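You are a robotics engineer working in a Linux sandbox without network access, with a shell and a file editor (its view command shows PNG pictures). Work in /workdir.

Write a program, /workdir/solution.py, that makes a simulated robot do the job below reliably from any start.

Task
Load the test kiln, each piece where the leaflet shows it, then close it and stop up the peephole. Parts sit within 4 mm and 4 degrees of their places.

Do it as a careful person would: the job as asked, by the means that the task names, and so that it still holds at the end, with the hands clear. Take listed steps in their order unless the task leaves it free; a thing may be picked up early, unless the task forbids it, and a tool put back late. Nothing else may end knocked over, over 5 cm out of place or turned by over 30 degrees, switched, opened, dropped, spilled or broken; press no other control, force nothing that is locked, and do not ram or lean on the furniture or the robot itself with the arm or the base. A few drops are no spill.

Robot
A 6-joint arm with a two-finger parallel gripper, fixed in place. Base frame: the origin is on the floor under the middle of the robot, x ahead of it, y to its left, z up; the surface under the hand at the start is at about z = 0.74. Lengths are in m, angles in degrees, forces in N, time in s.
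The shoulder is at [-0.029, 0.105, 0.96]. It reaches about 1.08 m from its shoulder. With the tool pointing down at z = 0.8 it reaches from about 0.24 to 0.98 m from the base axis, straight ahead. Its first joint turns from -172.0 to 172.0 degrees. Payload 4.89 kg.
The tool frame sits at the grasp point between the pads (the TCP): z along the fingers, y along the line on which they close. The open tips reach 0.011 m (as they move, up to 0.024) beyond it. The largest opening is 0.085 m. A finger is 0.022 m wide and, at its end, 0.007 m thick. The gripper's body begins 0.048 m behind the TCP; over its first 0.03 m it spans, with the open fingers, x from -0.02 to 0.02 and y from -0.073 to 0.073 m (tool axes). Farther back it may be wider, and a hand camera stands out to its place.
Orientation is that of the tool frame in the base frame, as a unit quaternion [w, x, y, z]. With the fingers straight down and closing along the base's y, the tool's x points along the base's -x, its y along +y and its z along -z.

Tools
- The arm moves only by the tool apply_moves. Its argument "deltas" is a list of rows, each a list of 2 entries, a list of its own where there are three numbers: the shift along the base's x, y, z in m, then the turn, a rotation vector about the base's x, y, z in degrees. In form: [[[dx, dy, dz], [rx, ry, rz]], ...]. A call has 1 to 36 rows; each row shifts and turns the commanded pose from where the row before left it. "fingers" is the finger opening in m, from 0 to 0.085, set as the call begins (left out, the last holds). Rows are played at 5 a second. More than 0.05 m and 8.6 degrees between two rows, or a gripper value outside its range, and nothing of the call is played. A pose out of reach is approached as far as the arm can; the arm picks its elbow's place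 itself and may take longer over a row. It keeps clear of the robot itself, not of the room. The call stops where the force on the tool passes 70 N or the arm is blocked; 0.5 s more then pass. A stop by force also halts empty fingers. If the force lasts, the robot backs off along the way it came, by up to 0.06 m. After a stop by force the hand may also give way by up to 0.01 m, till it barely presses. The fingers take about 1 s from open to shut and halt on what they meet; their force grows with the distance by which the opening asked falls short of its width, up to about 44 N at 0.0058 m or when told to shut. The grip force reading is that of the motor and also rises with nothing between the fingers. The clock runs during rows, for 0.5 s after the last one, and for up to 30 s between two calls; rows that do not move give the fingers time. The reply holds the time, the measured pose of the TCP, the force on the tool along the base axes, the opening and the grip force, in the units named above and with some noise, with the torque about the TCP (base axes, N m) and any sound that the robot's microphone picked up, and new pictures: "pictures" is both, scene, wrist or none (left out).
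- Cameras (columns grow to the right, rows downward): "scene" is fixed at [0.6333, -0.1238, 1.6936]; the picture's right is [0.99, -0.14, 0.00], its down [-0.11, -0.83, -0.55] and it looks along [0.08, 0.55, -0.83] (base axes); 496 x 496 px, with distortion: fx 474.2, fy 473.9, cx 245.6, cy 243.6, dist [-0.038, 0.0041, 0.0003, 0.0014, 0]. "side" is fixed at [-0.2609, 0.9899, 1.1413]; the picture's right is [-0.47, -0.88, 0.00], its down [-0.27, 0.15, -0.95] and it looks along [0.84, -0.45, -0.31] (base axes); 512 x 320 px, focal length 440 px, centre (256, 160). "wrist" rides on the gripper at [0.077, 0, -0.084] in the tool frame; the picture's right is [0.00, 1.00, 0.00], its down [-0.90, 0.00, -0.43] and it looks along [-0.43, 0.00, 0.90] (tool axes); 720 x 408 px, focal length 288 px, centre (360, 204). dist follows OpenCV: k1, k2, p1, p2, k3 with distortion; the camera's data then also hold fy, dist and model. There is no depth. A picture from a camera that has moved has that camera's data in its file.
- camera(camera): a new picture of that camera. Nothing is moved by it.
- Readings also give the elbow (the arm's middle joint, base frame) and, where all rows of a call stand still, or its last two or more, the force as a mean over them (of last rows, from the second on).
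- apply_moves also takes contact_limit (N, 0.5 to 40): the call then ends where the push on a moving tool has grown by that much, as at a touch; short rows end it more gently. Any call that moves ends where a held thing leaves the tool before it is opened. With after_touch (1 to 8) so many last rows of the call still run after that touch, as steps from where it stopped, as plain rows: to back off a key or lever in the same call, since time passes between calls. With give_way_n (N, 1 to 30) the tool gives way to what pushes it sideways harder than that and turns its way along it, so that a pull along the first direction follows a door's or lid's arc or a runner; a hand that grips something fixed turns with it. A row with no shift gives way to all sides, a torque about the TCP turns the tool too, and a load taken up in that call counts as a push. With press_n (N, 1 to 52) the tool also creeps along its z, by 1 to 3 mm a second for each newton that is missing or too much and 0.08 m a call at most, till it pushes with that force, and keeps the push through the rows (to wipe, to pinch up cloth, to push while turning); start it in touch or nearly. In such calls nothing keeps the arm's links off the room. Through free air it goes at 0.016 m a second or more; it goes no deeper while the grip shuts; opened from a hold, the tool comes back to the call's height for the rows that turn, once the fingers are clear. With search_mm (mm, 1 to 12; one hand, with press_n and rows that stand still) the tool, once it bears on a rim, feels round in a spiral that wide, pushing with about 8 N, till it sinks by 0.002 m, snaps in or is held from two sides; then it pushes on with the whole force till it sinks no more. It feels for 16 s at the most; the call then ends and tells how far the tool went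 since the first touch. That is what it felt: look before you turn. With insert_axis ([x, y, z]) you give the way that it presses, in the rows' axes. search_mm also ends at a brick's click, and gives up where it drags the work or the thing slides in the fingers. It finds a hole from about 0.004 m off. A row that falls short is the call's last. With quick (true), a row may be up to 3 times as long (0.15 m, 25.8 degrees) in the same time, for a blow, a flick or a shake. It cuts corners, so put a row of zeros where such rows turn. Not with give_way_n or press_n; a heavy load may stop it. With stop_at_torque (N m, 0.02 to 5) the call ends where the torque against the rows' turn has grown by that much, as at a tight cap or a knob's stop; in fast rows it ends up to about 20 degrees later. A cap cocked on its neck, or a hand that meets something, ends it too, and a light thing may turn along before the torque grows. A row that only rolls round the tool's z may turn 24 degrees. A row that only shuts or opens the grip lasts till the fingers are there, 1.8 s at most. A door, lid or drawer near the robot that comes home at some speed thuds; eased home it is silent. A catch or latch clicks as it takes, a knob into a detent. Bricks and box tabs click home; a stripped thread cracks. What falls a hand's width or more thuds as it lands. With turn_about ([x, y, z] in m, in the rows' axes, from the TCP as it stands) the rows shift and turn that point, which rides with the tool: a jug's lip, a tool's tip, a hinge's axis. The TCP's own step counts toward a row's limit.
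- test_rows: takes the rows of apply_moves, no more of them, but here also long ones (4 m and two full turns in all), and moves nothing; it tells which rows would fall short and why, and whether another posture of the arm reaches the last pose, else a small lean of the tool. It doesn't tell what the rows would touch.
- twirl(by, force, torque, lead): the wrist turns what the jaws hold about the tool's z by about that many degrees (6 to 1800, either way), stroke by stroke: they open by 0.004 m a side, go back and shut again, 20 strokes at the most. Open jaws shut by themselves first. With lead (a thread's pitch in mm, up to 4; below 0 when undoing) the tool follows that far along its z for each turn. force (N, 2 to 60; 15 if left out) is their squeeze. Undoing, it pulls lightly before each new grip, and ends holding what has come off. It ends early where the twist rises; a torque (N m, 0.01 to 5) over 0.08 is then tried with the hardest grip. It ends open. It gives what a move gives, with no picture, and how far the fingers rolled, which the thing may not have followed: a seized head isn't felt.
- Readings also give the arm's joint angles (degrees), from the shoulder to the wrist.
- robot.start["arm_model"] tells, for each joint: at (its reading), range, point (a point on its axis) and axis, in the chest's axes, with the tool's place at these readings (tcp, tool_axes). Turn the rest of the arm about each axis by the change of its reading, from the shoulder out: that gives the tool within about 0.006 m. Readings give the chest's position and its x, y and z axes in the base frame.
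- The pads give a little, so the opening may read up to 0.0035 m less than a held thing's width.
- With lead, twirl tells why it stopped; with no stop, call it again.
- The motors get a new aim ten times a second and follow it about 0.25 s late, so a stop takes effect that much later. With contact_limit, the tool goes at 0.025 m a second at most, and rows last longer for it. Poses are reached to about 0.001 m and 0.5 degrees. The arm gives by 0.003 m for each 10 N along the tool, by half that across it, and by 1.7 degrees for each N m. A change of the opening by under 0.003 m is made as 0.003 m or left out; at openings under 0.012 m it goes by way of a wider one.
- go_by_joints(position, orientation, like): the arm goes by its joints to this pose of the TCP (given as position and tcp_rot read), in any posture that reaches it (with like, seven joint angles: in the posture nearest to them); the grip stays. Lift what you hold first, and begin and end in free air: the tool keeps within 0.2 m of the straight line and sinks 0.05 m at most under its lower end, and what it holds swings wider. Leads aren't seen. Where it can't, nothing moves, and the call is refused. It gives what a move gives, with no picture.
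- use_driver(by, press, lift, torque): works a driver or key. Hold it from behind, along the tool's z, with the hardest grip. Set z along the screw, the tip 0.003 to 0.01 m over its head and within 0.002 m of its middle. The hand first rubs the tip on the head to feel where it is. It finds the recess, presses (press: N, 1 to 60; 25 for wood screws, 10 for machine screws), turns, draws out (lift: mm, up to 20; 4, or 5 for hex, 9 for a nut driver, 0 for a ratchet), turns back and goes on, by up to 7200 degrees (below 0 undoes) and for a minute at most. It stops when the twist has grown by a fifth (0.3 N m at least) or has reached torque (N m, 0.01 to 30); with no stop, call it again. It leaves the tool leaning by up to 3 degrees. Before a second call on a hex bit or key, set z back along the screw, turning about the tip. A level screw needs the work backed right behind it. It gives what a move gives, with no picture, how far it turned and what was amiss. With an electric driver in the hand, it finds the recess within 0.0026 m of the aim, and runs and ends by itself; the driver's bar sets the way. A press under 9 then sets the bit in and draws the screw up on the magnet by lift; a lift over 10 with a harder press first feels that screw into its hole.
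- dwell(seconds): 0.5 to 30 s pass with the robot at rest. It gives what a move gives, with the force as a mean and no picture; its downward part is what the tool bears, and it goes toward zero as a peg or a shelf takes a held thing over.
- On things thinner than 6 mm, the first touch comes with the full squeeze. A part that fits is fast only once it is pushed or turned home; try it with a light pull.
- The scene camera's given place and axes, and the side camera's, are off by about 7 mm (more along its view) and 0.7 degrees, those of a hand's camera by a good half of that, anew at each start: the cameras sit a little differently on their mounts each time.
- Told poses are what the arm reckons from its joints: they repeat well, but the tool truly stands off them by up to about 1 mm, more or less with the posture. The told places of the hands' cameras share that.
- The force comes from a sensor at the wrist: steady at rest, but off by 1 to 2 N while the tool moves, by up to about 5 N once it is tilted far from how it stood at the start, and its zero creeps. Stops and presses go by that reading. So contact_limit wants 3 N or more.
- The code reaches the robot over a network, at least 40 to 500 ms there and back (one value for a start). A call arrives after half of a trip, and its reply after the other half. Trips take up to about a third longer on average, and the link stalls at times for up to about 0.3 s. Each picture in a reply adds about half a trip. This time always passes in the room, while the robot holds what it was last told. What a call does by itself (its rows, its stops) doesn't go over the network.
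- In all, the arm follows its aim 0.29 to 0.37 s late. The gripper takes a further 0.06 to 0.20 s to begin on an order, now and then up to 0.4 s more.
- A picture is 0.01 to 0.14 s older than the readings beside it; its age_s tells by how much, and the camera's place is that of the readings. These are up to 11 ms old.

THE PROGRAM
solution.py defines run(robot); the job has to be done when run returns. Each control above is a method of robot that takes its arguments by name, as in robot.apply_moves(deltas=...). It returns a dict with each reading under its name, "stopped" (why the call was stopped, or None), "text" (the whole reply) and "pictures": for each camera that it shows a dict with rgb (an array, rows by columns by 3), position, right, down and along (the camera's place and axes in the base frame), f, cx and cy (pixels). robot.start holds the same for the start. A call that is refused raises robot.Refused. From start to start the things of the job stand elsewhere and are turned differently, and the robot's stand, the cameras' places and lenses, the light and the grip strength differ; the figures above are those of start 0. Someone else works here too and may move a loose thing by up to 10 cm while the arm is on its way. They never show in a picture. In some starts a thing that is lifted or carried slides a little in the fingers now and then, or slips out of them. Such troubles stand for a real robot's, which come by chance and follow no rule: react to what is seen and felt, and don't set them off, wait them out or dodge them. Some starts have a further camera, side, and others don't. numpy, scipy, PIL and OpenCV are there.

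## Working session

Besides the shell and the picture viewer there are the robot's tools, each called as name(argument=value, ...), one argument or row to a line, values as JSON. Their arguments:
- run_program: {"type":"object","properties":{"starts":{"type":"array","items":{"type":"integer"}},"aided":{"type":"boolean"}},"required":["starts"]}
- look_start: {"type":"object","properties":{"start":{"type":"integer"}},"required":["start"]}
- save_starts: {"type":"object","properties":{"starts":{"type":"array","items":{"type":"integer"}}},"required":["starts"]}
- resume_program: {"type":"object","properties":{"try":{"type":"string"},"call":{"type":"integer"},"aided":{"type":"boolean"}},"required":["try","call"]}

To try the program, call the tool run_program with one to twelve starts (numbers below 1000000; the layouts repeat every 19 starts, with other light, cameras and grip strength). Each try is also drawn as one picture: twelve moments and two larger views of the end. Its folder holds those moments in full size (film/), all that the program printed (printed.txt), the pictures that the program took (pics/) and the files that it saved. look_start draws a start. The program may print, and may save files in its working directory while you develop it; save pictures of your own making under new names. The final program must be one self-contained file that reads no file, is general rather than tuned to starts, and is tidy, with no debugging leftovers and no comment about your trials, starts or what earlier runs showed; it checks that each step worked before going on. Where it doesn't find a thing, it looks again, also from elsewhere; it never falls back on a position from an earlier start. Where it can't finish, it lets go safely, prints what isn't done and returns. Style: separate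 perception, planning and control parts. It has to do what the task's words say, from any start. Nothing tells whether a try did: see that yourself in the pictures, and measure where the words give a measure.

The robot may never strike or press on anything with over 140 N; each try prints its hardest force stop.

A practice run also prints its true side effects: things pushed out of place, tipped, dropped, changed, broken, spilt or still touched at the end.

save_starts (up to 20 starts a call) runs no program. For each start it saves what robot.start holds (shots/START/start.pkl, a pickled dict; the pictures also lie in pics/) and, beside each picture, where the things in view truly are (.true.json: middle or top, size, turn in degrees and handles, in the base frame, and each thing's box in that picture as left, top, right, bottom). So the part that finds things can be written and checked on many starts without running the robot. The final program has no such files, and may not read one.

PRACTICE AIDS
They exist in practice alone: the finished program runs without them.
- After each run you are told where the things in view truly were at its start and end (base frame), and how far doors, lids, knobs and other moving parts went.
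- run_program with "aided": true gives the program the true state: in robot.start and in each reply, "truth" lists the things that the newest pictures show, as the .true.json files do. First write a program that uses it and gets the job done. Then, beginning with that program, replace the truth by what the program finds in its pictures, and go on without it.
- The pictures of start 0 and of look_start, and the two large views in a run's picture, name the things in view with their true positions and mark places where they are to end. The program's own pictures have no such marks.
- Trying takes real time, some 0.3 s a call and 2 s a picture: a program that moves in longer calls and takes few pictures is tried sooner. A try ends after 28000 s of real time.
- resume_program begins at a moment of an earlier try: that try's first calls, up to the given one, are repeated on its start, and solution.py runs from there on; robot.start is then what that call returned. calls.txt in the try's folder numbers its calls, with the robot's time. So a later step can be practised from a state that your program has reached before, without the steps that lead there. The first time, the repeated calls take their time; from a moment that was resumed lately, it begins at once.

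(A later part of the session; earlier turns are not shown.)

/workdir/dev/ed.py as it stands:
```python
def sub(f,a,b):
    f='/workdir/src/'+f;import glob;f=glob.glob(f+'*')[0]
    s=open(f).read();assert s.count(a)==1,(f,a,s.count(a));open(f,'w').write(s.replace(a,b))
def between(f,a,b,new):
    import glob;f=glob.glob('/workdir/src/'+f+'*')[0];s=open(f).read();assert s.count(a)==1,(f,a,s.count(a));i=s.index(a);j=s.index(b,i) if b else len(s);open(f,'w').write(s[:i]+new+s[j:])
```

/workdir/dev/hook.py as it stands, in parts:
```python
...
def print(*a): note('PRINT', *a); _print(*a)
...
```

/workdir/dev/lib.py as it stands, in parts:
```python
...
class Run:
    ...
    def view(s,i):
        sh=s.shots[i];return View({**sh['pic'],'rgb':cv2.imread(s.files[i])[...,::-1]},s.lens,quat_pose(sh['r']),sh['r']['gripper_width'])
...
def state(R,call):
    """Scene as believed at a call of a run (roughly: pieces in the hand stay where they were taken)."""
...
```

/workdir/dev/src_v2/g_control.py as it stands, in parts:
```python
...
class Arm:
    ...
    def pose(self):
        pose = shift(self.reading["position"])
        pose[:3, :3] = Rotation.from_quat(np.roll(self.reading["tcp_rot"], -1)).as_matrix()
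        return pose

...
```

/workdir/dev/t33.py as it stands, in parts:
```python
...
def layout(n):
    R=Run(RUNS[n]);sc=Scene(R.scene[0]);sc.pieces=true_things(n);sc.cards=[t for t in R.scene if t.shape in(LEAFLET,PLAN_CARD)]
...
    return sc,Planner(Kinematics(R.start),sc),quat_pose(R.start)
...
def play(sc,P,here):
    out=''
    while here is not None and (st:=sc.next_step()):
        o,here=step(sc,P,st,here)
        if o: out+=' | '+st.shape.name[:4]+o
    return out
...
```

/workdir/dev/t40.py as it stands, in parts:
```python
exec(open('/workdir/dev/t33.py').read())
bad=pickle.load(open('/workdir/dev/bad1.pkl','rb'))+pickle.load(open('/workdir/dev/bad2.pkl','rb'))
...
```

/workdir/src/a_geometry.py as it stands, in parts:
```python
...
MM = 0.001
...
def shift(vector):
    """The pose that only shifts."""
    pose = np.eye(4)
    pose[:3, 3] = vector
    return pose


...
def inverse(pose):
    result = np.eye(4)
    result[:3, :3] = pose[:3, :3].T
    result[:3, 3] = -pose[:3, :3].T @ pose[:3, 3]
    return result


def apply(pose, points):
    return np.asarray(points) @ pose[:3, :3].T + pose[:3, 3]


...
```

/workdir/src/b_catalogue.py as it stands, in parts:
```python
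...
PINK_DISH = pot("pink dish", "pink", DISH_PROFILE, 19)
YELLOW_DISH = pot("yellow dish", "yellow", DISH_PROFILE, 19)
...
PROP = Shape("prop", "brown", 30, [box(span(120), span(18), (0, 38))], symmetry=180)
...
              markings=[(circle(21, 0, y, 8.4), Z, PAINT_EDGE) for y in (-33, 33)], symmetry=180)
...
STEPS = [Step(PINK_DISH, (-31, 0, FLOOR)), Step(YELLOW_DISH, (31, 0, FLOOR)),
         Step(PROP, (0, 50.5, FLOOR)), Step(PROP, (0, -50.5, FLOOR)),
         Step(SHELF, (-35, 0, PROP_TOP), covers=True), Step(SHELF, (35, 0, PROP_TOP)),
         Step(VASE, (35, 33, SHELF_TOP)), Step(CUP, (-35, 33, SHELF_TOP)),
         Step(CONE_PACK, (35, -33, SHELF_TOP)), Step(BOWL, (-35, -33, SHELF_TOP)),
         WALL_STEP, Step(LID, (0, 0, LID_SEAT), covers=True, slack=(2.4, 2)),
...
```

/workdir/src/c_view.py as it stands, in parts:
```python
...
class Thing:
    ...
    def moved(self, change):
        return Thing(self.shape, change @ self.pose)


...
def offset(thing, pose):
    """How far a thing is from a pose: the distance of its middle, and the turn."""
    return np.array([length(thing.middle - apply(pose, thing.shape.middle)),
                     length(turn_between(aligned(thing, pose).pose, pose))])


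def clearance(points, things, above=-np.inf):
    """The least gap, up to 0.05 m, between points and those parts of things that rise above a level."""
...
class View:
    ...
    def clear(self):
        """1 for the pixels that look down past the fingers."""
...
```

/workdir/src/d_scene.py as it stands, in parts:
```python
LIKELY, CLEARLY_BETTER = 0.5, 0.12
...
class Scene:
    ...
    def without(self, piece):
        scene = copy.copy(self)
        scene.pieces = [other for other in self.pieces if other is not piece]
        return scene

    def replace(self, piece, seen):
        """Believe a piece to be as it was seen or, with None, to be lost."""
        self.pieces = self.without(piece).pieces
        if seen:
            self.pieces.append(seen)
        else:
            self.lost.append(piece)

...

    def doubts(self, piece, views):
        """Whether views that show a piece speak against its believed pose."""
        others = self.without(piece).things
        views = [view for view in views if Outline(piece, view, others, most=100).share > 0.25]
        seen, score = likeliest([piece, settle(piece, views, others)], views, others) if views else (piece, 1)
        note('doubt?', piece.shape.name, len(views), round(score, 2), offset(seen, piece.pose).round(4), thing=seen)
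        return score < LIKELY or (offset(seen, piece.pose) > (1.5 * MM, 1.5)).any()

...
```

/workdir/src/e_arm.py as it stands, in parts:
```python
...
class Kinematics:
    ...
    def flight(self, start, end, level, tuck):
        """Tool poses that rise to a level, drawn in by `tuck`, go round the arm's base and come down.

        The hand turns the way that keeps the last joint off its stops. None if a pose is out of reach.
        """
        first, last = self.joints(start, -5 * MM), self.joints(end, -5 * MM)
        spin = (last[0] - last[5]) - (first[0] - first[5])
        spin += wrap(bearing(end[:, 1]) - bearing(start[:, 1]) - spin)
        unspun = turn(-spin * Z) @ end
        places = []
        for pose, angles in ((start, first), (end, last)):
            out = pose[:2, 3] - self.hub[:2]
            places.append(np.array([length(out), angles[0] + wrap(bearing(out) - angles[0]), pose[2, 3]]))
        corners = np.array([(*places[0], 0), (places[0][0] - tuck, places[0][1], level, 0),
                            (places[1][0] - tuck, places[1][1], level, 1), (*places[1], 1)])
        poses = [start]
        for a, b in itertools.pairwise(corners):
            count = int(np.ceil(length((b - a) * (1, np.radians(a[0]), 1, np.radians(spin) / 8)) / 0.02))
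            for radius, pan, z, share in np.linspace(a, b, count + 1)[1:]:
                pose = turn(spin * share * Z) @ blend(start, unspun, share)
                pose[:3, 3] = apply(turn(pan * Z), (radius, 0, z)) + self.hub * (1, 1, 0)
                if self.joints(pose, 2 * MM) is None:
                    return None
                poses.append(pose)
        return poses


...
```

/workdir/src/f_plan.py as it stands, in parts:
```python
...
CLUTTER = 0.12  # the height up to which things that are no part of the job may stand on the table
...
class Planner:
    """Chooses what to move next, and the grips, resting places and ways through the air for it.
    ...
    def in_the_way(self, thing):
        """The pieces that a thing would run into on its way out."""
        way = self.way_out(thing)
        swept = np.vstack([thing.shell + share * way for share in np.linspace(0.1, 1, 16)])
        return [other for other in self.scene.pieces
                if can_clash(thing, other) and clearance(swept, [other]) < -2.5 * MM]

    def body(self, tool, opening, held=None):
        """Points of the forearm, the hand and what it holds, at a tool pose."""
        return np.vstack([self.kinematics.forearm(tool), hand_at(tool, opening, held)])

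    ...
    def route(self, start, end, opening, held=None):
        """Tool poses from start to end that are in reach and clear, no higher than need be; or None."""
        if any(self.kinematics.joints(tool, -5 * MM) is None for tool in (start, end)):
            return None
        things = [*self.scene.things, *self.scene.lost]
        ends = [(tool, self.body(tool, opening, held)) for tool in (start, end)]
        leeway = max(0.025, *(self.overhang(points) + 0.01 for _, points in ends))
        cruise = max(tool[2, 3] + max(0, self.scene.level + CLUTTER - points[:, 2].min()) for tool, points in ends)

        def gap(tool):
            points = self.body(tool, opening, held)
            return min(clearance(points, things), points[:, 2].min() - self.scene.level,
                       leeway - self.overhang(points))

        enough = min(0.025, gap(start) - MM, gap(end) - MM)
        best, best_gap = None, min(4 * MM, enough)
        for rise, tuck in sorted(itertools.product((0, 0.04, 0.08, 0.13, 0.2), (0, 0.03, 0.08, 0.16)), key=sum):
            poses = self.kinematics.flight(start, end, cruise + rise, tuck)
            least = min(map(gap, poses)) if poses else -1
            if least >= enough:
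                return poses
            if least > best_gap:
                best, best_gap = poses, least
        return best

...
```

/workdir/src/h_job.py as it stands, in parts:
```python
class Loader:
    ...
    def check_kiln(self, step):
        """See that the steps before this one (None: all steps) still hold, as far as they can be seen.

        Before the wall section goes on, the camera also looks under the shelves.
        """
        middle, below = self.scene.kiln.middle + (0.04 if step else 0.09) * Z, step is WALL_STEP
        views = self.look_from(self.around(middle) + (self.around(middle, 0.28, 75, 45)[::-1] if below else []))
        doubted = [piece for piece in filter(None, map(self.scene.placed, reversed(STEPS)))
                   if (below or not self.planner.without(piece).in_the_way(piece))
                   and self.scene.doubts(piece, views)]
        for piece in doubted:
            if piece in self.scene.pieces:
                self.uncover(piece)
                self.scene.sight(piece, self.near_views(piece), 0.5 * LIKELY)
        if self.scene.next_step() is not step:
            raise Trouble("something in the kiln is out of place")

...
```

```bash
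cd /workdir && grep -n -A12 "p131 doubt? cone" runs/031_start219/notes.txt | cut -c1-150 | head -5;  grep -E " p(13[0-9]|14[0-9]|15[0-2]) " runs/031_start219/notes.txt | cut -c1-150; grep -E "doubt" runs/031_start205/notes.txt | cut -c1-100; sed -n 330,510p src/c_view.py
```

```text
228:470 p131 doubt? cone pack 4 0.41 [0. 0.]
229-470 p131 doubt? blue cup 4 0.62 [0. 0.]
230-470 p131 doubt? green vase 4 0.72 [0. 0.]
231-470 p131 doubt? shelf 4 0.73 [0.0012 0.0384]
232-470 p131 doubt? shelf 4 0.71 [0.0012 0.0125]
470 p131 doubt? purple bowl 4 0.57 [0. 0.]
470 p131 doubt? cone pack 4 0.41 [0. 0.]
470 p131 doubt? blue cup 4 0.62 [0. 0.]
470 p131 doubt? green vase 4 0.72 [0. 0.]
470 p131 doubt? shelf 4 0.73 [0.0012 0.0384]
470 p131 doubt? shelf 4 0.71 [0.0012 0.0125]
470 p131 doubt? prop 4 0.76 [0. 0.]
470 p131 doubt? prop 2 0.86 [0.0013 0.43  ]
470 p131 doubt? yellow dish 1 0.81 [0.0009 0.    ]
470 p131 doubt? pink dish 1 0.82 [0.0012 0.    ]
476 p134 sight cone pack 0.61 [0.0016 1.1431]
476 p134 move wall section 2.0 0.0 [ 65.  53.  57. 110.  90. -91.] 
478 p135 sight wall section 0.74 [0.0009 0.0544]
482 p135 grip 22.1 36.1 [1.0, 0.3, -0.9] [0.  0.  0.2]
483 p136 hold wall section 0.37 0.6 [ 0.1 -0.1  0.1] [-0.3  0.3  0. ] 
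486 p137 hold wall section 0.46 0.65 [-0.2 -0.3  1. ] [-0.1 -0.3 -0.1] SLID
492 p137 touch -0.9 [0.7, -0.8, -1.5] 22.1 [-0.5  1.3 -0.9]
497 p138 sight wall section 0.81 [0.0009 0.0504]
497 p138 placed wall section [0.9 0.1]
501 p140 doubt? wall section 2 0.61 [0. 0.]
501 p140 doubt? purple bowl 2 0.46 [0. 0.]
501 p140 doubt? cone pack 2 0.5 [0. 0.]
501 p140 doubt? blue cup 2 0.75 [0.0011 0.    ]
501 p140 doubt? green vase 2 0.68 [0. 0.]
507 p143 sight purple bowl 0.65 [2.2000e-03 2.2593e+00] fit1
507 p143 PRINT lid: something in the kiln is out of place
511 p145 doubt? wall section 2 0.68 [0. 0.]
511 p145 doubt? cone pack 2 0.62 [0. 0.]
511 p145 doubt? blue cup 2 0.83 [0.001 0.   ]
511 p145 doubt? green vase 2 0.71 [0. 0.]
511 p145 move purple bowl 12.0 2.5 [33. 46. 65. 83. 74. 29.] 
514 p146 sight purple bowl 0.83 [1.9000e-03 2.2593e+00]
515 p146 placed purple bowl [0.7 0. ]
519 p148 doubt? wall section 2 0.68 [0. 0.]
519 p148 doubt? purple bowl 2 0.71 [0.0009 0.    ]
519 p148 doubt? cone pack 2 0.58 [0. 0.]
519 p148 doubt? blue cup 2 0.82 [0.001 0.   ]
519 p148 doubt? green vase 2 0.75 [0. 0.]
519 p148 move lid 0.5 0.0 [ 14.  58.  55. 113.  90.  -8.] 
521 p149 sight lid 0.9 [0.001  0.2149]
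525 p149 grip 31.5 36.1 [0.3, -0.5, -0.6] [ 0.4 -0.   0. ]
526 p150 hold lid 0.48 0.84 [ 0.3 -0.4  0.3] [ 0.1  0.1 -0. ] 
529 p151 hold lid 0.7 0.7
532 p151 touch -0.4 [0.2, 1.0, -2.9] 31.5 [-0.1 -0.1 -0.4]
536 p152 sight lid 0.79 [0.001 0.072]
536 p152 placed lid [1.  0.1]
536 p152 move bung 4.6 0.2 [ -1.  48.  78. 120.  98. 124.] 
72 p24 doubt? yellow dish 2 0.74 [0. 0.]
72 p24 doubt? pink dish 2 0.72 [0. 0.]
110 p34 doubt? prop 2 0.88 [0. 0.]
110 p34 doubt? prop 2 0.92 [0.0015 0.0258]
110 p34 doubt? yellow dish 2 0.84 [0.0008 0.    ]
110 p34 doubt? pink dish 2 0.72 [0. 0.]
226 p65 doubt? purple bowl 4 0.64 [0. 0.]
226 p65 doubt? cone pack 4 0.67 [0. 0.]
226 p65 doubt? blue cup 4 0.76 [0. 0.]
226 p65 doubt? green vase 4 0.74 [0. 0.]
226 p65 doubt? shelf 4 0.77 [0.0011 0.0114]
226 p65 doubt? shelf 4 0.81 [0.0013 0.1191]
226 p65 doubt? prop 4 0.62 [0. 0.]
226 p65 doubt? prop 2 0.85 [0.001  0.1624]
226 p65 doubt? yellow dish 1 0.67 [0. 0.]
226 p65 doubt? pink dish 1 0.8 [0.0015 0.    ]
286 p81 doubt? cone pack 2 0.76 [0.0008 0.2247]
286 p81 doubt? green vase 2 0.84 [0. 0.]
286 p81 doubt? pink dish 2 0.65 [0. 0.]
307 p87 doubt? cone pack 2 0.68 [0. 0.]
307 p87 doubt? green vase 2 0.81 [0. 0.]
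307 p87 doubt? shelf 2 0.69 [0. 0.]
328 p93 doubt? cone pack 2 0.73 [0. 0.]
328 p93 doubt? blue cup 2 0.86 [0.0008 0.0001]
328 p93 doubt? green vase 2 0.76 [0. 0.]
353 p101 doubt? purple bowl 4 0.64 [0. 0.]
353 p101 doubt? cone pack 4 0.65 [0. 0.]
353 p101 doubt? blue cup 4 0.72 [0. 0.]
353 p101 doubt? green vase 4 0.73 [0. 0.]
353 p101 doubt? shelf 4 0.77 [0.0012 0.0356]
353 p101 doubt? shelf 4 0.77 [0.0012 0.0331]
353 p101 doubt? prop 4 0.58 [0. 0.]
353 p101 doubt? prop 2 0.83 [0.001  0.5408]
353 p101 doubt? yellow dish 1 0.77 [0. 0.]
353 p101 doubt? pink dish 1 0.75 [0.0013 0.    ]
377 p107 doubt? wall section 2 0.78 [0. 0.]
377 p107 doubt? purple bowl 2 0.65 [0. 0.]
377 p107 doubt? cone pack 2 0.74 [0. 0.]
377 p107 doubt? blue cup 2 0.77 [0. 0.]
377 p107 doubt? green vase 2 0.8 [0. 0.]
427 p119 doubt? bung 1 0.81 [0. 0.]
427 p119 doubt? lid 2 0.87 [0.0007 0.2766]
        return Thing(KILN, kiln.pose @ nudge(amounts[:6]))

    def misfits(amounts):
        pose = adopt(amounts).pose
        return np.concatenate([outline.misfit(pose) for outline in outlines])

    amounts = np.zeros(12)
    views = [view for view in views if Outline(kiln, view).share > 0.3]
    fits = [refine(search(adopt(amounts), view, 0.025, 2), [view], (), PERCHED) for view in views]
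    for reach in (5, 4, 3, 2, 1.5):
        outlines = [Outline(fit, view) for fit, view in zip(fits, views)]
        amounts = solve_step(outlines, reach, misfits, amounts, spreads)
        fits = [adopt(amounts)] * len(views)
    return adopt(amounts)


def guess_kiln(view, hand):
    """Guesses at the kiln base with their edge support, best first: evenly bright squares of its
    size, in darker surroundings, on the side of the robot where the hand is."""
    cell, half = 0.006, 200
    axis = np.arange(-half, half + 1) * cell
    grid = np.stack([*np.meshgrid(axis, axis), np.full((len(axis),) * 2, LEDGE * MM)], axis=-1)
    light = np.log(view.image.mean(axis=2) + 20)
    guesses = []
    for yaw in range(0, 90, 6):
        points = apply(standing_at(0, 0, TABLE_Z, yaw), grid)
        pixels = view.project(points)
        flat = sample(light, pixels)
        core, near, wide = (cv2.blur(flat, (size, size)) for size in (27, 35, 43))
        ring = (wide * 43 ** 2 - near * 35 ** 2) / (43 ** 2 - 35 ** 2)
        merit = core - ring - 0.7 * np.sqrt(np.abs(cv2.blur(flat ** 2, (27, 27)) - core ** 2))
        distance = np.linalg.norm(points[..., :2], axis=-1)
        behind = unit(points[..., :2]) @ unit(hand[:2]) < 0
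        merit[~view.frames(pixels, 10) | (distance > 1.1) | (distance < 0.3) | behind] = -1
        peaks = (merit >= cv2.dilate(merit, np.ones((21, 21)))) & (merit > 0.1)
        guesses += [(value, *point[:2], yaw) for value, point in zip(merit[peaks], points[peaks])]
    kept = []
    for value, x, y, yaw in sorted(guesses, reverse=True):
        if len(kept) < 4 and all(length(other.pose[:2, 3] - (x, y)) > 0.08 for _, _, other in kept):
            rough = [search(Thing(KILN, standing_at(x, y, TABLE_Z, yaw + more)), view, 0.02, 9)
                     for more in (0, 90)]
            supports = [edge_support(refine(kiln, [view], (), PERCHED), view)[0] for kiln in rough]
            kept.append((value * max(supports), max(supports), refine(rough[np.argmax(supports)], [view])))
    return [entry[1:] for entry in sorted(kept, key=lambda entry: -entry[0])]


def face_front(kiln, views):
    """Turn the square base by quarter turns until its red arrow marks the front."""
    def merit(pose):
        spots = apply(pose, FRONT_ARROW + MM * np.array([(0, 0, 0), (3, 2, 0), (-3, 2, 0)]))
        redness = [0.0]
        for view in views:
            if view.shows(spots, [Thing(KILN, pose)]).all():
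                red, green, blue = (sample(view.image, view.project(spots)) / view.lens.grey).T + 0.05
                redness.append(np.median(np.log(2 * red / (green + blue))))
        marks = np.mean([edge_support(Thing(KILN, pose), view)[0] for view in views])
        return np.mean(sorted(redness)[-3:]) + 3 * marks + 0.3 * pose[:2, 1] @ unit(pose[:2, 3])

    return Thing(KILN, max((kiln.pose @ turn(yaw * Z) for yaw in (0, 90, 180, 270)), key=merit))


def measure_grey(kiln, views):
    """How the table around the kiln looks to the camera."""
    points = apply(kiln.pose, level_grid(0.3, 0.15, 0.01)).reshape(-1, 3)
    seen = [sample(view.image, view.project(points[view.shows(points, [kiln])])) for view in views]
    return np.median(np.vstack(seen), axis=0) + 3


def table_ends(kiln, worktop, views):
    """Where the table ends, along the kiln's x: at the first long edges left and right of the worktop."""
    local = level_grid(1, 0.15, 2 * MM) - 0.05 * Y
    grid, across = apply(kiln.pose, local), 4 * MM * kiln.pose[:3, 0]
    total = count = 0
    for view in views:
        left, right = (sample(view.image, view.project(grid + side * across)) for side in (-1, 1))
        step = np.linalg.norm(left - right, axis=2) / (left.mean(axis=2) + 25)
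        seen = view.from_above(1, grid)
        total, count = total + seen * step / (step + 0.12), count + seen
    clarity = np.median(total / np.maximum(count, 1), axis=0)
    clarity -= cv2.blur(clarity[None], (41, 1))[0]
    ends = []
    for side, corner in zip((-1, 1), worktop):
        outward = side * local[0, :, 0]
        beyond = outward > min(side * corner[0], 0.9)
        ends.append(side * outward[beyond & (clarity >= 0.65 * clarity[beyond].max())].min())
        note('end', ends[-1].round(3))
    return ends


def colour_support(thing, view, others=()):
    """The share of a thing's coloured faces that shows that colour, less the share around it."""
    shape, tint = thing.shape, view.tint(thing.shape.colour)
    points, normals = apply(thing.pose, shape.skin[:, :3]), shape.skin[:, 3:] @ thing.pose[:3, :3].T
    points = points[(unit(view.eye - points) * normals).sum(axis=1) > 0.3]
    points = points[view.shows(points, others)]
    if len(points) < 3:
        return 0.5
    inside = sample(tint, view.project(points)).mean()
    if shape.colour not in HUES:
        return float(inside)
    pixels = view.project(thing.corners).clip(-5e3, 5e3)
    body = cv2.fillConvexPoly(np.zeros(tint.shape, np.uint8), cv2.convexHull(np.int32(pixels)), 1)
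    ring = cv2.dilate(body, np.ones((19, 19))) > cv2.dilate(body, np.ones((7, 7)))
    return float(max(0, inside - tint[ring].sum() / max(ring.sum(), 1)))


def likeness(thing, views, others=()):
    """How well the views bear out a thing, from 0 to 1."""
    total = weight = 0.0
    for view in views:
        edges, share = edge_support(thing, view, others)
        if share > 0.15:
            total += share ** 2 * edges * min(1.0, 1.6 * colour_support(thing, view, others))
            weight += share ** 2
    return total / max(weight, 0.1)


@functools.cache
def footprint(shape, yaw, cell):
    """A filter that answers to the shape's coloured section, turned by yaw, in bare surroundings."""
    half = max(np.linalg.norm(solid.corners[:, :2], axis=1).max() for solid in shape.tinted) + 7 * cell
    points = apply(turn(-yaw * Z), level_grid(half, half, cell, shape.level))
    gap = np.min([solid.distance(points) for solid in shape.tinted], axis=0)
    inside, around = gap <= 0, (gap > 2 * cell) & (gap < 6 * cell)
    return np.float32(inside / inside.sum() - around / around.sum())


def spots(shape, views, area):
    """Rough poses at which the views agree on the shape's colour, likeliest first."""
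    frame, half_x, half_y = area
    cell = float(np.clip(shape.radius / 20, 2 * MM, 6 * MM))
    grid = apply(frame, level_grid(half_x, half_y, cell, shape.level))
    evidence = (sum(view.from_above(view.tint(shape.colour), grid) for view in views)
                / np.maximum(sum(view.from_above(1, grid) for view in views), 1))
    merits = np.stack([cv2.filter2D(evidence, -1, footprint(shape, yaw, cell), borderType=cv2.BORDER_CONSTANT)
                       for yaw in shape.yaws])
    best, yaws = merits.max(axis=0), np.take(shape.yaws, merits.argmax(axis=0))
    best[best < cv2.dilate(best, np.ones((15, 15)))] = 0
    while best.max() > 0.12:
        row, column = peak = np.unravel_index(best.argmax(), best.shape)
        best[max(row - 10, 0):row + 11, max(column - 10, 0):column + 11] = 0
        yield shift(grid[peak] - shape.level * Z - frame[:3, 3]) @ frame @ turn(yaws[peak] * Z)


def settle(guess, views, others=(), extent=8 * MM, swing=12):
    """Fit a standing thing near a guess: coarsely in the best view, then finely in all that show it."""
    shares = np.array([Outline(guess, view, others, most=100).share for view in views])
    if shares.max() < 0.15:
        return guess
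    best = views[np.argmax(shares ** 2 / [view.pixel_size(guess.middle) for view in views])]
    rough = search(guess, best, extent, swing if guess.shape.symmetry else 0, others)
    return refine(rough, [view for view, share in zip(views, shares) if share > 0.1], others, reaches=(3, 2, 1.5))


def face_peephole(wall, views, others=()):
    """Turn the wall section by quarter turns to fit its handles and peephole; also gives by what margin."""
    def merit(thing):
        outlines = [Outline(thing, view, others) for view in views]
        return sum(np.where(outline.kinds == PAINT_EDGE, 1.0, 0.3) @ (outline.support() - 0.2)
                   for outline in outlines if len(outline.local))

    turned = [Thing(WALL, wall.pose @ turn(yaw * Z)) for yaw in (0, 90, 180, 270)]
    merits = np.array([merit(thing) for thing in turned])
    return turned[merits.argmax()], np.diff(np.sort(merits))[-1]


def find(shape, views, area, others=(), count=6):
    """Things of this shape that stand in the area, as (likeness, thing), likeliest first."""
    found = []
    free = (pose for pose in spots(shape, views, area) if not overlaps(Thing(shape, pose), others))
    for pose in itertools.islice(free, count):
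        for flip in (0, 180) if shape is BUNG else (0,):
            thing = settle(Thing(shape, pose @ turn(flip * Z)), views, others,
                           max(8 * MM, shape.radius / 8), 45 if shape is LID else 12)
            if shape is WALL:
                thing = face_peephole(thing, views, others)[0]
            if not overlaps(thing, others):
                found.append((likeness(thing, views, others), thing))
    return sorted(found, key=lambda entry: -entry[0])
```

```bash
cd /workdir && ls shots | tr '\n' ' '; python - <<'E'
import cv2,glob,numpy as np
ims=[cv2.imread(glob.glob(f'/workdir/shots/{n}/pics/*scene.png')[0]) for n in (4,7,12)]
cv2.imwrite('/workdir/view/a.png',np.hstack([cv2.resize(i,(496,496)) for i in ims]))
E
cat src/b_catalogue.py
```

```text
0 1 10 11 12 13 14 15 16 17 18 2 3 4 5 6 7 8 9 # ======================================================================================
# Catalogue: the shapes of the things and of the hand, and what the leaflet asks for
# ======================================================================================

TABLE_Z = 0.74
BODY_EDGE, PAINT_EDGE, PEN_LINE, ROUND_LIP = range(4)  # a round lip shows only where it hides the inside


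# Hue, its tolerance and the span of saturation, with the table's grey taken as neutral.
HUES = {"pink": (349, 14, 0.18, 0.58), "red": (7, 13, 0.3, 1), "orange": (14, 8, 0.35, 1),
        "brown": (25, 8, 0.35, 1), "yellow": (49, 13, 0.38, 1), "green": (115, 35, 0.15, 1),
        "blue": (216, 22, 0.2, 1), "purple": (274, 26, 0.15, 1)}


class Shape:
    """A kind of thing, standing on z = 0 of its own frame.

    It is known by its `tinted` solids, which have the `colour`; their section at `level` (mm) is
    sought at the `yaws`. `markings` are (closed outline, face normal, kind of edge), `bulk` is a
    coarse stand-in for all solids, `symmetry` the least turn about z that changes nothing (0: round).
    """

    def __init__(self, name, colour, level, tinted, plain=(), markings=(), bulk=(), symmetry=360,
                 yaws=None, spacing=3):
        self.name, self.colour, self.level, self.symmetry = name, colour, level * MM, symmetry
        self.yaws = yaws or range(0, symmetry or 1, 10)
        self.tinted = [Solid(corners) for corners in tinted]
        self.solids = self.tinted + [Solid(corners) for corners in plain]
        self.bulk = [Solid(corners) for corners in bulk] or self.solids
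        self.corners = np.vstack([solid.corners for solid in self.bulk])
        self.height = self.corners[:, 2].max()
        self.middle = (self.corners.min(axis=0) + self.corners.max(axis=0)) / 2
        self.radius = np.linalg.norm(self.corners[:, :2], axis=1).max()
        self.edges = self._sample_edges(markings, spacing * MM)
        self.skin = self._sample_skin(2 * spacing * MM)
        shells = [solid.surface(3 * spacing * MM)[0] for solid in self.bulk]
        self.shell = np.vstack(shells)
        self.core = np.vstack([shell + share * (shell.mean(axis=0) - shell)
                               for shell in shells for share in (0.3, 0.7)])

    def _exposed(self, points, solid):
        others = [other.distance(points) for other in self.solids if other is not solid]
        return np.min(others, axis=0) > 0.3 * MM if others else np.ones(len(points), bool)

    def _sample_edges(self, markings, spacing):
        """Rows of point, direction, the two face normals and the kind of edge."""
        def rows(start, end, first, second, kind):
            return [(*point, *unit(end - start), *first, *second, kind)
                    for point in along_segment(start, end, spacing)]

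        found = []
        for solid in self.solids:
            own = np.array([row for edge in solid.edges() for row in rows(*edge, BODY_EDGE)])
            found.append(own[self._exposed(own[:, :3], solid)])
        for outline, normal, kind in markings:
            for start, end in zip(outline, np.roll(outline, -1, axis=0)):
                second = np.cross(normal, unit(end - start)) if kind == ROUND_LIP else normal
                found.append(np.array(rows(start, end, normal, second, kind)))
        return np.vstack(found)

    def _sample_skin(self, spacing):
        """Rows of point and normal, well inside the faces that show the colour."""
        found = []
        for solid in self.tinted:
            points, normals = solid.surface(spacing)
            points += 0.1 * (solid.corners.mean(axis=0) - points) * (1 - np.abs(normals))
            found.append(np.c_[points, normals][self._exposed(points, solid)])
        skin = np.vstack(found)
        return skin[skin[:, 5] > 0.3] if self.colour in ("pale", "buff") else skin


def pot(name, colour, profile, mouth, lip=PAINT_EDGE):
    radius, height = max(r for r, _ in profile), profile[-1][1]
    return Shape(name, colour, height / 2, [lathe(profile)],
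                 markings=[(circle(mouth, 0, 0, height), Z, lip)],
                 bulk=[lathe([(radius, 0), (radius, height)], 16)], symmetry=0)


def peg(profile, x, z, sides=36):
    """A round body along y from (radius, y) pairs in mm."""
    return lathe(profile, sides)[:, [0, 2, 1]] + MM * np.array([x, 0, z])


def tent(name, width):
    """A folded card that stands with its ridge along x."""
    def prism(*outline):
        return MM * np.array([(x, y, z) for x in span(width) for y, z in outline])

    return Shape(name, "pale", 1, [prism((-140, 0), (-90, 0), (-90, 94.6))],
                 [prism((-90, 0), (-90, 94.6), (0, 265), (140, 0))], yaws=range(-40, 41, 4), spacing=10)


LEDGE, FLOOR = 35, 43
DISH_PROFILE = [(14, 0), (17.5, 3), (20, 7), (21.6, 13), (22.3, 22), (21.8, 22.5)]
PEEPHOLE_RIMS = [(peg([(8, -95)], 36, 74), -Y, PAINT_EDGE), (peg([(8, -73)], 36, 74), Y, PAINT_EDGE)]
FRONT_ARROW = MM * np.array([0, -106, 2])

KILN = Shape(
    "kiln base", "pale", LEDGE - 1, [box(span(190), span(190), (21, LEDGE))],
    [box(span(196), span(196), (0, 21)),
     np.vstack([box(span(144), span(144), (LEDGE, 39)), rectangle(span(136), span(136), FLOOR)])],
    [(circle(16.4, x, 0, FLOOR + 0.4), Z, PEN_LINE) for x in (-31, 31)]
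    + [(rectangle(span(120.7), span(17.7, y), FLOOR + 0.4), Z, PEN_LINE) for y in (-50, 50)],
    symmetry=180, spacing=4)
PINK_DISH = pot("pink dish", "pink", DISH_PROFILE, 19)
YELLOW_DISH = pot("yellow dish", "yellow", DISH_PROFILE, 19)
CUP = pot("blue cup", "blue", [(16, 0), (18.7, 3), (20.3, 8), (20.3, 37.5), (19.8, 38)], 17)
VASE = pot("green vase", "green",
           [(14, 0), (17.5, 4), (20, 10), (21, 18), (19.8, 28), (17, 36), (14.4, 41.2), (13.2, 42)], 11)
BOWL = pot("purple bowl", "purple",
           [(14, 0), (17.5, 4), (20.5, 10), (22.3, 18), (23.1, 27.5), (22.4, 28.2)], 20.5, ROUND_LIP)
PROP = Shape("prop", "brown", 30, [box(span(120), span(18), (0, 38))], symmetry=180)
SHELF = Shape("shelf", "buff", 7, [box(span(52), span(124), (0, 8))],
              markings=[(circle(21, 0, y, 8.4), Z, PAINT_EDGE) for y in (-33, 33)], symmetry=180)
CONE_PACK = Shape(
    "cone pack", "red", 15,
    [box(span(8, x), span(8), (12, 36), (span(2.5, x), span(2.5))) for x in (-13, 0, 13)],
    [box(span(41.6), span(17.8), (0, 12))],
    bulk=[box(span(42), span(18), (0, 12)), box(span(34), span(8), (12, 36), (span(29), span(3)))],
    symmetry=180, spacing=1.5)
WALL = Shape(
    "wall section", "pale", 109,
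    [box(span(190), span(22, y), (0, 110)) for y in (-84, 84)]
    + [box(span(22, x), span(146), (0, 110)) for x in (-84, 84)],
    [box(span(30, x), span(24), (82, 97)) for x in (-110, 110)], PEEPHOLE_RIMS,
    yaws=range(0, 90, 6), spacing=4)
LID = Shape(
    "lid", "black", 45, [lathe([(15.7, 35), (15.7, 50), (14.5, 52)])],
    [box(span(190), span(190), (7, 25)), lathe([(10.4, 25), (10.4, 35)])],
    bulk=[box(span(190), span(190), (7, 25)), box(span(142), span(142), (0, 7)),
          lathe([(16, 25), (16, 52)], 16)], symmetry=90, yaws=[0])
BUNG = Shape(
    "bung", "orange", 14,
    [box(span(23.6), (-24.8, -0.5), (0, 23.6)), peg([(7, -0.5), (7, 22), (5, 25)], 0, 12)],
    bulk=[box(span(24), (-25, -0.5), (0, 24)), peg([(7, -0.5), (7, 25)], 0, 12, 8)], spacing=1.5)
PEG_MIDDLE = MM * np.array([0, 11, 12])
LEAFLET, PLAN_CARD = tent("leaflet", 420), tent("loading plan", 200)
DECKS = {PROP: 38, SHELF: 8.7, WALL: 110, LID: 25}  # the heights (mm) at which they can bear a piece


class Step:
    """A step of the leaflet: a piece and its place (mm) in the kiln's frame.

    That frame has x to the right and y to the back, away from the red arrow. A piece that goes
    in snugly has an `engagement` (mm); one that `covers` others shuts them off from the hand.
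    `slack` is the distance (mm) and the turn that are let pass, as the camera measures them.
    """

    def __init__(self, shape, place, engagement=0, covers=False, slack=(2, 2)):
        self.shape, self.place = shape, shift(MM * np.array(place))
        self.engagement, self.covers = engagement * MM, covers
        self.slack = np.array(slack) * (MM, 1)


PROP_TOP, SHELF_TOP, LID_SEAT = FLOOR + 38, FLOOR + 46.7, LEDGE + 103
WALL_STEP = Step(WALL, (0, 0, LEDGE), engagement=8, covers=True)
STEPS = [Step(PINK_DISH, (-31, 0, FLOOR)), Step(YELLOW_DISH, (31, 0, FLOOR)),
         Step(PROP, (0, 50.5, FLOOR)), Step(PROP, (0, -50.5, FLOOR)),
         Step(SHELF, (-35, 0, PROP_TOP), covers=True), Step(SHELF, (35, 0, PROP_TOP)),
         Step(VASE, (35, 33, SHELF_TOP)), Step(CUP, (-35, 33, SHELF_TOP)),
         Step(CONE_PACK, (35, -33, SHELF_TOP)), Step(BOWL, (-35, -33, SHELF_TOP)),
         WALL_STEP, Step(LID, (0, 0, LID_SEAT), covers=True, slack=(2.4, 2)),
         Step(BUNG, (36, -95, LEDGE + 62), engagement=25, slack=(3.2, 5))]

WIDEST_OPENING = 0.085
CAMERA_AT = np.array([0.077, 0.0, -0.084])
CAMERA_ALONG = unit(np.array([-0.43, 0.0, 0.903]))
FOREARM = np.vstack([Solid(part).surface(20 * MM)[0] for part in (
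    lathe([(40, -250), (40, 0)], 12), peg([(15, -57), (30, -47), (40, -25), (40, 175)], 0, 0, 12))])


def finger_reach(opening):
    """How far the fingertips stand beyond the TCP; they swing forward as they close."""
    return 0.92 * np.sqrt(0.0572 ** 2 - (opening / 2 - 0.0049) ** 2) - 0.0286


@functools.cache
def fingers(opening_mm):
    """The solids of both fingers and their linkage, in the tool frame."""
    inner, tip = opening_mm / 2, finger_reach(opening_mm * MM) / MM

    def slab(half_width, outline):
        return MM * np.array([(x, y, z) for x in (-half_width, half_width) for y, z in outline])

    parts = [slab(11, [(inner, tip), (inner + 7.5, tip), (inner + 7.5, tip - 38), (inner, tip - 38)]),
             slab(8, [(inner + 7, tip - 1), (inner + 15, tip - 16), (inner + 16, tip - 38),
                      (inner + 7, tip - 38)]),
             slab(14, [(inner + 1, tip - 38), (inner + 17, tip - 34), (inner + 33, tip - 47),
                       (inner + 33, tip - 57), (inner + 1, tip - 52)]),
             slab(20, [(inner + 1, tip - 46), (inner + 31, tip - 52), (inner / 2 + 52, -76),
                       (36, -92), (6, -80)])]
    return [Solid(part * (1, side, 1)) for part in parts for side in (1, -1)]


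@functools.cache
def hand_points(opening_mm):
    """Points all over the hand, its camera and the wrist, in the tool frame."""
    camera = apply(shift(CAMERA_AT) @ turn(-25.5 * Y), box(span(34), span(50), (-32, 4)))
    body = [lathe([(39, -190), (39, -90), (32, -62)], 12), lathe([(60, -300), (60, -190)], 12),
            box((0, 80), span(30), (-135, -110)), box((-61, -30), span(50), (-130, -80)), camera]
    return np.vstack([solid.surface(6 * MM if i < 4 else 10 * MM)[0]
                      for i, solid in enumerate(fingers(opening_mm))]
                     + [Solid(part).surface(14 * MM)[0] for part in body])
```

View /workdir/view/a.png

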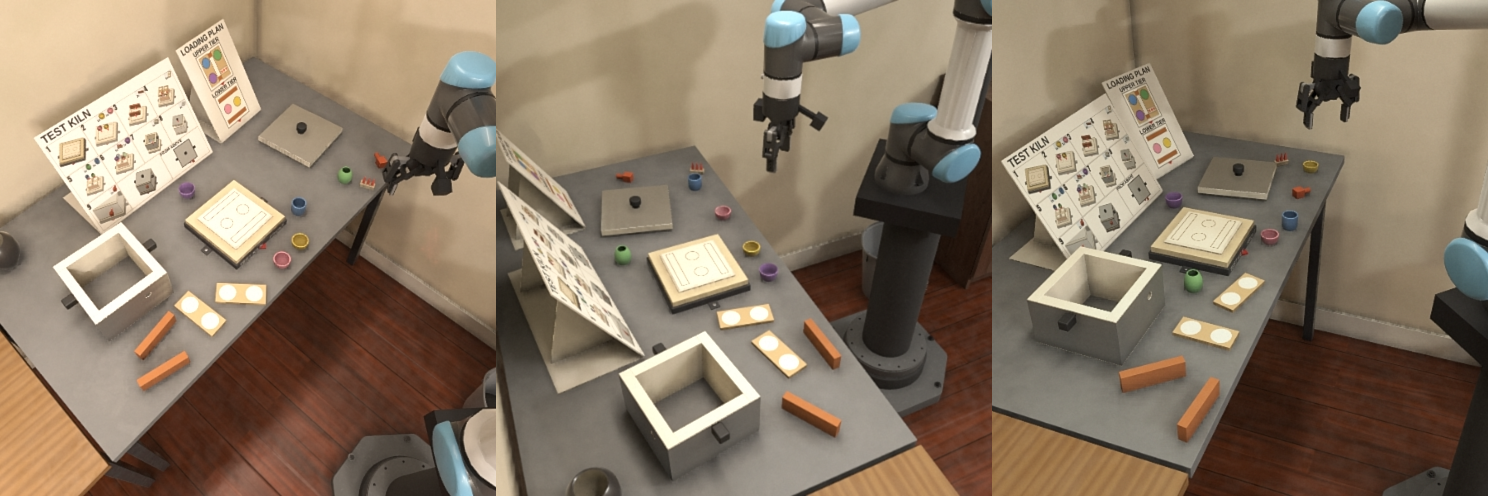

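```bash
cd /workdir && cat > /tmp/e1.py <<'E'
exec(open('/workdir/dev/ed.py').read())
sub('e','''        """Tool poses that rise to a level, drawn in by `tuck`, go round the arm's base and come down.

        The hand turns the way that keeps the last joint off its stops. None if a pose is out of reach.
        """''','''        """Tool poses that go round the arm's base, no lower than a level; None if one is out of reach.

        They keep `tuck` nearer than the farther end, and turn the way that keeps the last joint off its stops.
        """''')
sub('e','''        corners = np.array([(*places[0], 0), (places[0][0] - tuck, places[0][1], level, 0),
                            (places[1][0] - tuck, places[1][1], level, 1), (*places[1], 1)])
''','''        farthest = max(places[0][0], places[1][0]) - tuck
        aloft = [(min(radius, farthest), pan, max(z, level)) for radius, pan, z in places]
        corners = np.array([(*places[0], 0), (*aloft[0], 0), (*aloft[1], 1), (*places[1], 1)])
''')
sub('f','''        """Tool poses from start to end that are in reach and clear, no higher than need be; or None."""''',
'''        """Tool poses from start to end that are in reach and clear, no higher than need be; or None.

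        A held piece stays low and is drawn in toward the table's edge only where nothing else will do.
        """''')
sub('f','''        cruise = max(tool[2, 3] + max(0, self.scene.level + CLUTTER - points[:, 2].min()) for tool, points in ends)
''','''        cruise = min(start[2, 3], end[2, 3]) if held else max(
            tool[2, 3] + max(0, self.scene.level + CLUTTER - points[:, 2].min()) for tool, points in ends)
''')
sub('f','''        for rise, tuck in sorted(itertools.product((0, 0.04, 0.08, 0.13, 0.2), (0, 0.03, 0.08, 0.16)), key=sum):
''','''        ways = itertools.product((0, 0.02, 0.04, 0.08, 0.13, 0.2), (0, 0.03, 0.08, 0.16))
        for rise, tuck in sorted(ways, key=lambda way: way[0] + way[1] * (4 if held else 1)):
''')
sub('d','''    def doubts(self, piece, views):
        """Whether views that show a piece speak against its believed pose."""
''','''    def doubts(self, piece, views, covered):
        """Whether views that show a piece speak against its believed pose; for a covered one, plainly so."""
        least, slack = (0.7 * LIKELY, (5 * MM, 5)) if covered else (LIKELY, (1.5 * MM, 1.5))
''')
sub('d','''        return score < LIKELY or (offset(seen, piece.pose) > (1.5 * MM, 1.5)).any()''','''        return score < least or (offset(seen, piece.pose) > slack).any()''')
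sub('h','''        doubted = [piece for piece in filter(None, map(self.scene.placed, reversed(STEPS)))
                   if (below or not self.planner.without(piece).in_the_way(piece))
                   and self.scene.doubts(piece, views)]
''','''        doubted = []
        for piece in filter(None, map(self.scene.placed, reversed(STEPS))):
            covered = self.planner.without(piece).in_the_way(piece)
            if (below or not covered) and self.scene.doubts(piece, views, covered):
                doubted.append(piece)
''')
E
python /tmp/e1.py; cat dev/t33.py; cat dev/t45.py; cat dev/mkexp.py
```

```text
# offline planner on the surveyed scene of each layout
exec(open('/workdir/dev/lib.py').read())
RUNS={}
for d in sorted(glob.glob('/workdir/runs/01[56]_start*')+glob.glob('/workdir/runs/023_start*')): RUNS[int(d.split('start')[1])%19]=d.split('/')[-1]
def layout(n):
    R=Run(RUNS[n]);sc=Scene(R.scene[0]);sc.pieces=true_things(n);sc.cards=[t for t in R.scene if t.shape in(LEAFLET,PLAN_CARD)]
    c=np.vstack([t.corners for t in (sc.kiln,*sc.pieces)]);c=apply(inverse(sc.kiln.pose),c)[:,:2];sc.worktop=c.min(0),c.max(0);sc.ends=(-.596,.596)
    return sc,Planner(Kinematics(R.start),sc),quat_pose(R.start)
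def step(sc,P,st,here):
    out=''
    for i in range(10):
        if sc.placed(st): return out,here
        t1=time.time();m=P.next_move(sc.piece_for(st),sc.target(st))
        if m is None: return out+' NONE',None
        t=m.piece;Q=P.without(t);held=Thing(t.shape,inverse(m.grip.tool));e=Thing(t.shape,m.target)
        a,b=shift(Q.way_out(t))@m.pick,shift(Q.way_out(e))@m.target@m.grip.tool
        r0=P.route(here,a,m.grip.width+PICK_ROOM);r=Q.route(a,b,m.grip.width,held);here=b
        if r0 is None or r is None: return out+' NOROUTE',None
        def right(p,h): return apply(inverse(sc.kiln.pose),np.vstack([hand_at(p,m.grip.width+PICK_ROOM,h),P.kinematics.forearm(p)]))[:,0].max()-.596
        o=max(max(right(p,None) for p in r0),max(right(p,held) for p in r))
        if m.cost>6 or i or o>-.01 or t.shape is not st.shape: out+=' %sc%.1f g%.1f%s(%.0fs)'%('' if t.shape is st.shape else '['+t.shape.name+']',m.cost,m.grip.cost,' o%.0f'%(o/MM) if o>-.01 else '',time.time()-t1)
        sc.replace(t,e)
    return out+' LOOP',None
def play(sc,P,here):
    out=''
    while here is not None and (st:=sc.next_step()):
        o,here=step(sc,P,st,here)
        if o: out+=' | '+st.shape.name[:4]+o
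    return out
if __name__=='__main__' and sys.argv[0].endswith('t33.py'):
  for n in map(int,sys.argv[1:]):
    t0=time.time();o=play(*layout(n));print(n,round(time.time()-t0),o,flush=True)
exec(open('/workdir/dev/lib.py').read())
R=Run('029_start203');sc,P,_=state(R,198);V=[]
for im,tool,f,c in pickle.load(open('/workdir/runs/030_start203/side.pkl','rb')):
    v=R.view(0);v.image,v.tool=im,tool;V.append(v)
low=[t for t in sc.pieces if t.shape in(PINK_DISH,YELLOW_DISH,PROP,SHELF)]
if sys.argv[0].endswith('t45.py'):
  grid([overlay(v,low[:],sc.things,k=2)[::-1,::-1][300:760,440:1000] for v in V],2,'/workdir/view/a.png')
  for t in sc.pieces:
    o=sc.without(t).things;print(t.shape.name,[tuple(np.round([*edge_support(t,v,o),colour_support(t,v,o)],2).tolist()) for v in V])
# python dev/mkexp.py RUN CALL exp.py : solution.py = sources + state of that run at that call + the experiment
exec(open('/workdir/dev/lib.py').read())
R=Run(sys.argv[1]);call=int(sys.argv[2]);T=[[t.shape.name,t.pose] for t in R.scene];held=None
for n in R.notes:
    if n[0]<=call and n[3] and (n[2].startswith('sight') or n[2].startswith('found') and n[1]>11):
        nm,p=n[3];same=[t for t in T if t[0]==nm];last=held if held and held[0]==nm else min(same,key=lambda t:length((t[1]-p)[:3,3]));last[1]=p;cur=last;held=None
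    if n[0]<=call and n[2].startswith('hold'): held=cur
src=''.join(open(f).read() for f in sorted(glob.glob('/workdir/src/*.py')))
src+=f'''
STATE=dict(things={[(a,p.tolist()) for a,p in T]},seat={R.lens.seat.tolist()},mount={R.mount.tolist()},grey={R.grey.tolist()},model={R.start['arm_model']},chest={R.start['chest position']})
def restore(robot):
    names={{s.name:s for s in [KILN,LEAFLET,PLAN_CARD]+[st.shape for st in STEPS]}}
    L=Loader.__new__(Loader);L.arm=Arm.__new__(Arm);a=L.arm;a.robot=robot;a.reading=robot.start;a.aim=a.pose;a.lens=Lens.__new__(Lens)
    a.lens.seat,a.lens.mount,a.lens.grey=map(np.array,(STATE['seat'],STATE['mount'],STATE['grey']))
    L.kinematics=Kinematics({{'arm_model':STATE['model'],'chest position':STATE['chest']}});T=[Thing(names[n],np.array(p)) for n,p in STATE['things']]
    L.scene=s=Scene(T[0]);s.cards=[t for t in T if t.shape in(LEAFLET,PLAN_CARD)];s.pieces=[t for t in T[1:] if t not in s.cards]
    c=np.vstack([apply(s.kiln.pose,rectangle((-500,500),(-270,150),0))])*(1,1,0);s.worktop=np.array([-.48,-.2]),np.array([.5,.2]);L.planner=Planner(L.kinematics,s);L.hold=L.doubted=None;s.ends=(-.596,.596)
    return L
def note(*a,**k): pass
'''+open(sys.argv[3]).read()
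open('/workdir/solution.py','w').write(src)
```

```bash
cd /workdir && export OMP_NUM_THREADS=1 OPENBLAS_NUM_THREADS=1 && cat > dev/t51.py <<'E'
# route stats with held things
exec(open('/workdir/dev/t33.py').read())
_route=Planner.route;LOG=[]
def route(self,a,b,o,held=None):
    t0=time.time();r=_route(self,a,b,o,held)
    if held and r:
        y=[apply(inverse(self.scene.kiln.pose),held.moved(p).middle) for p in r];y=np.array(y)
        g=min(clearance(self.body(p,o,held),self.scene.things) for p in r)
        LOG.append('%s +%.0f e%.0f g%.0f'%(held.shape.name[:4],(y[:,2].max()-max(y[0,2],y[-1,2]))/MM,(y[:,1].min()-min(y[0,1],y[-1,1]))/MM,g/MM))
    return r
Planner.route=route
for n in map(int,sys.argv[1:]):
    t0=time.time();LOG.clear();o=play(*layout(n));print(n,round(time.time()-t0),o,'||',[l for l in dict.fromkeys(LOG) if '+0 e0' not in l.replace('-0','0') or int(l.split('g')[-1])<20],flush=True)
E
(python dev/t51.py 0 1 2 3 4 5 6 7 8 9 > /tmp/a.txt &  python dev/t51.py 10 11 12 13 14 15 16 17 18 > /tmp/b.txt; wait); cat /tmp/a.txt /tmp/b.txt
cat > dev/t52.py <<'E'
# covered doubts: real and displaced beliefs
exec(open('/workdir/dev/lib.py').read())
for run in sys.argv[1:]:
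    R=Run(run);ns=[n for n in R.notes if n[2].startswith('doubt? purple bowl 4')]
    if not ns: continue
    n=ns[0];sc,P,_=state(R,n[0]);V=[R.view(i) for i in range(n[1]-3,n[1]+1)];out=''
    for t in sc.pieces:
        if t.shape in (PINK_DISH,YELLOW_DISH,PROP,SHELF):
            res=[sc.doubts(t,V,True)]
            for d in ((10,0),(-10,0),(0,10),(0,-10),(20,0),(-20,0),(0,20),(0,-20)):
                q=t.moved(shift(sc.kiln.pose[:3,:2]@d*MM));s2=sc.without(t);s2.pieces=s2.pieces+[q];res.append(s2.doubts(q,V,True))
            out+=' '+t.shape.name[:4]+':'+''.join('X' if r else '.' for r in res)
    print(run,out,flush=True)
E
python dev/t52.py 031_start{201,205,211,212,214,215} > /tmp/a.txt & python dev/t52.py 031_start{216,217,218,219,220} > /tmp/b.txt; wait; cat /tmp/a.txt /tmp/b.txt
```

```text
0 22  | wall c8.7 g7.0(4s) || ['blue +41 e0 g30', 'purp +41 e0 g32', 'bung +103 e0 g20']
1 21  | prop c8.1 g3.3(1s) | bung c12.7 g3.0(3s) c3.7 g0.2(1s) || ['prop +36 e0 g40', 'prop +4 e0 g22', 'blue +39 e0 g30', 'purp +39 e0 g32', 'wall +0 e0 g19', 'bung +103 e0 g20']
2 18  | wall c11.2 g9.0(1s) || ['prop +38 e-0 g40', 'blue +41 e-0 g30', 'purp +41 e-0 g32', 'bung +104 e-0 g20']
3 25  | wall c12.1 g2.5(4s) c1.8 g0.0(3s) || ['prop +39 e-0 g23', 'wall +0 e-26 g19', 'bung +105 e-0 g20']
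4 18  || ['prop +38 e-0 g26', 'prop +38 e-0 g40', 'blue +42 e-0 g30', 'purp +42 e-0 g31', 'bung +104 e-0 g20']
5 18  || ['wall +49 e-0 g20', 'bung +14 e-0 g20']
6 19  | bung c7.4 g2.2(1s) || ['prop +38 e-0 g28', 'prop +38 e-0 g40', 'blue +41 e-0 g30']
7 21  || ['wall +48 e-0 g20', 'bung +103 e-0 g20']
8 23  | wall c11.7 g2.5(5s) c1.7 g0.0(3s) || ['prop +37 e-0 g34', 'blue +40 e-0 g30', 'purp +40 e-0 g32', 'wall +0 e-28 g20', 'bung +0 e-29 g20']
9 19  | wall c6.9 g5.2(1s) || ['prop +38 e-0 g39', 'cone +42 e-0 g36', 'bung +104 e-0 g20']
10 21  | prop c7.4 g2.2(2s) || ['prop +39 e-0 g19', 'blue +42 e-0 g30', 'wall +50 e-0 g20', 'bung +105 e-0 g20']
11 23  | prop c7.3 g1.9(2s) || ['prop +37 e-0 g18', 'prop +37 e-0 g40', 'blue +41 e-0 g30', 'purp +41 e-0 g32', 'wall +49 e-0 g20', 'bung +103 e-0 g20']
12 21  || ['prop +38 e-0 g35', 'prop +38 e-0 g40', 'purp +41 e-0 g32', 'bung +104 e-0 g20']
13 20  || ['prop +38 e-0 g40', 'prop +38 e-0 g39', 'purp +42 e-0 g32', 'bung +104 e-0 g20']
14 20  | blue c1.3 g0.2 o-6(2s) || ['cone +43 e-0 g36', 'wall +1 e-0 g20', 'bung +105 e-0 g20']
15 17  || ['prop +37 e-0 g40', 'prop +37 e-0 g29', 'blue +40 e-0 g30', 'purp +40 e-0 g32', 'wall +0 e0 g19', 'bung +103 e-0 g20']
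16 22  | wall c11.2 g9.0(1s) | bung c9.5 g0.0(5s) c4.4 g0.2(1s) || ['bung +103 e-0 g20']
17 18  || ['purp +41 e-0 g32', 'bung +104 e-0 g20']
18 26  | bung c9.9 g0.2(5s) c4.1 g0.2(1s) || ['prop +38 e-0 g40', 'prop +38 e-0 g28', 'cone +41 e-0 g36', 'bung +103 e-0 g20']
031_start201  shel:.XXXX.XX. shel:.XXXXXX.. prop:...XX.XXX prop:.XX.XXXXX pink:.XXXXXXXX yell:.XXXXXXXX
031_start205  shel:.XXXX.XX. shel:.XXXXXX.. prop:.XXXXXXXX prop:...XXXXXX pink:.XXXXXXXX yell:.XXXXXXXX
031_start211  shel:.XXXXXX.. shel:.XXXXXXXX prop:...XX.XXX prop:.XXXXXXXX pink:.XXXXXXXX yell:.XXXXXXXX
031_start212  shel:.XXXX.XX. shel:.XXXXXX.. prop:...XXXXXX prop:.XXXXXXXX pink:.XXXXXXXX yell:.XXXXXXXX
031_start214  shel:.XXXXXXX. shel:.XXXXXXX. prop:...XXXXXX prop:.XXXXXXXX pink:.XXXXXXXX yell:.XXXXXXXX
031_start215  shel:.XXXX.XXX shel:.XXXXXX.. prop:...XXXXXX prop:.XXXXXXXX pink:.XXXXXXXX yell:.XXXXXXXX
031_start216  shel:.XXXX.XX. shel:.XXXXXX.. prop:..XXX.XXX prop:.XXXXXXXX pink:.XXXXXXXX yell:.XXXXXXXX
031_start217  shel:.XXXX.XX. shel:.XXXXXX.. prop:.XXXXXXXX prop:.XXXXXXXX pink:.XXXXXXXX yell:.XXXXXXXX
031_start218  shel:.XXXXXXX. shel:.XXXXXX.. prop:...XXXXXX prop:.XXXXXXXX pink:.XXXXXXXX yell:.XXXXXXXX
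031_start219  shel:.XXXXXXX. shel:.XXXXXX.X prop:...XXXXXX prop:.XXXXXXXX pink:.XXXXXXXX yell:.XXXXXXXX
031_start220  shel:.XXXX.XX. shel:.XXXXXX.. prop:...XXXXXX prop:.XXXXXXXX pink:.XXXXXXXX yell:.XXXXXXXX
```

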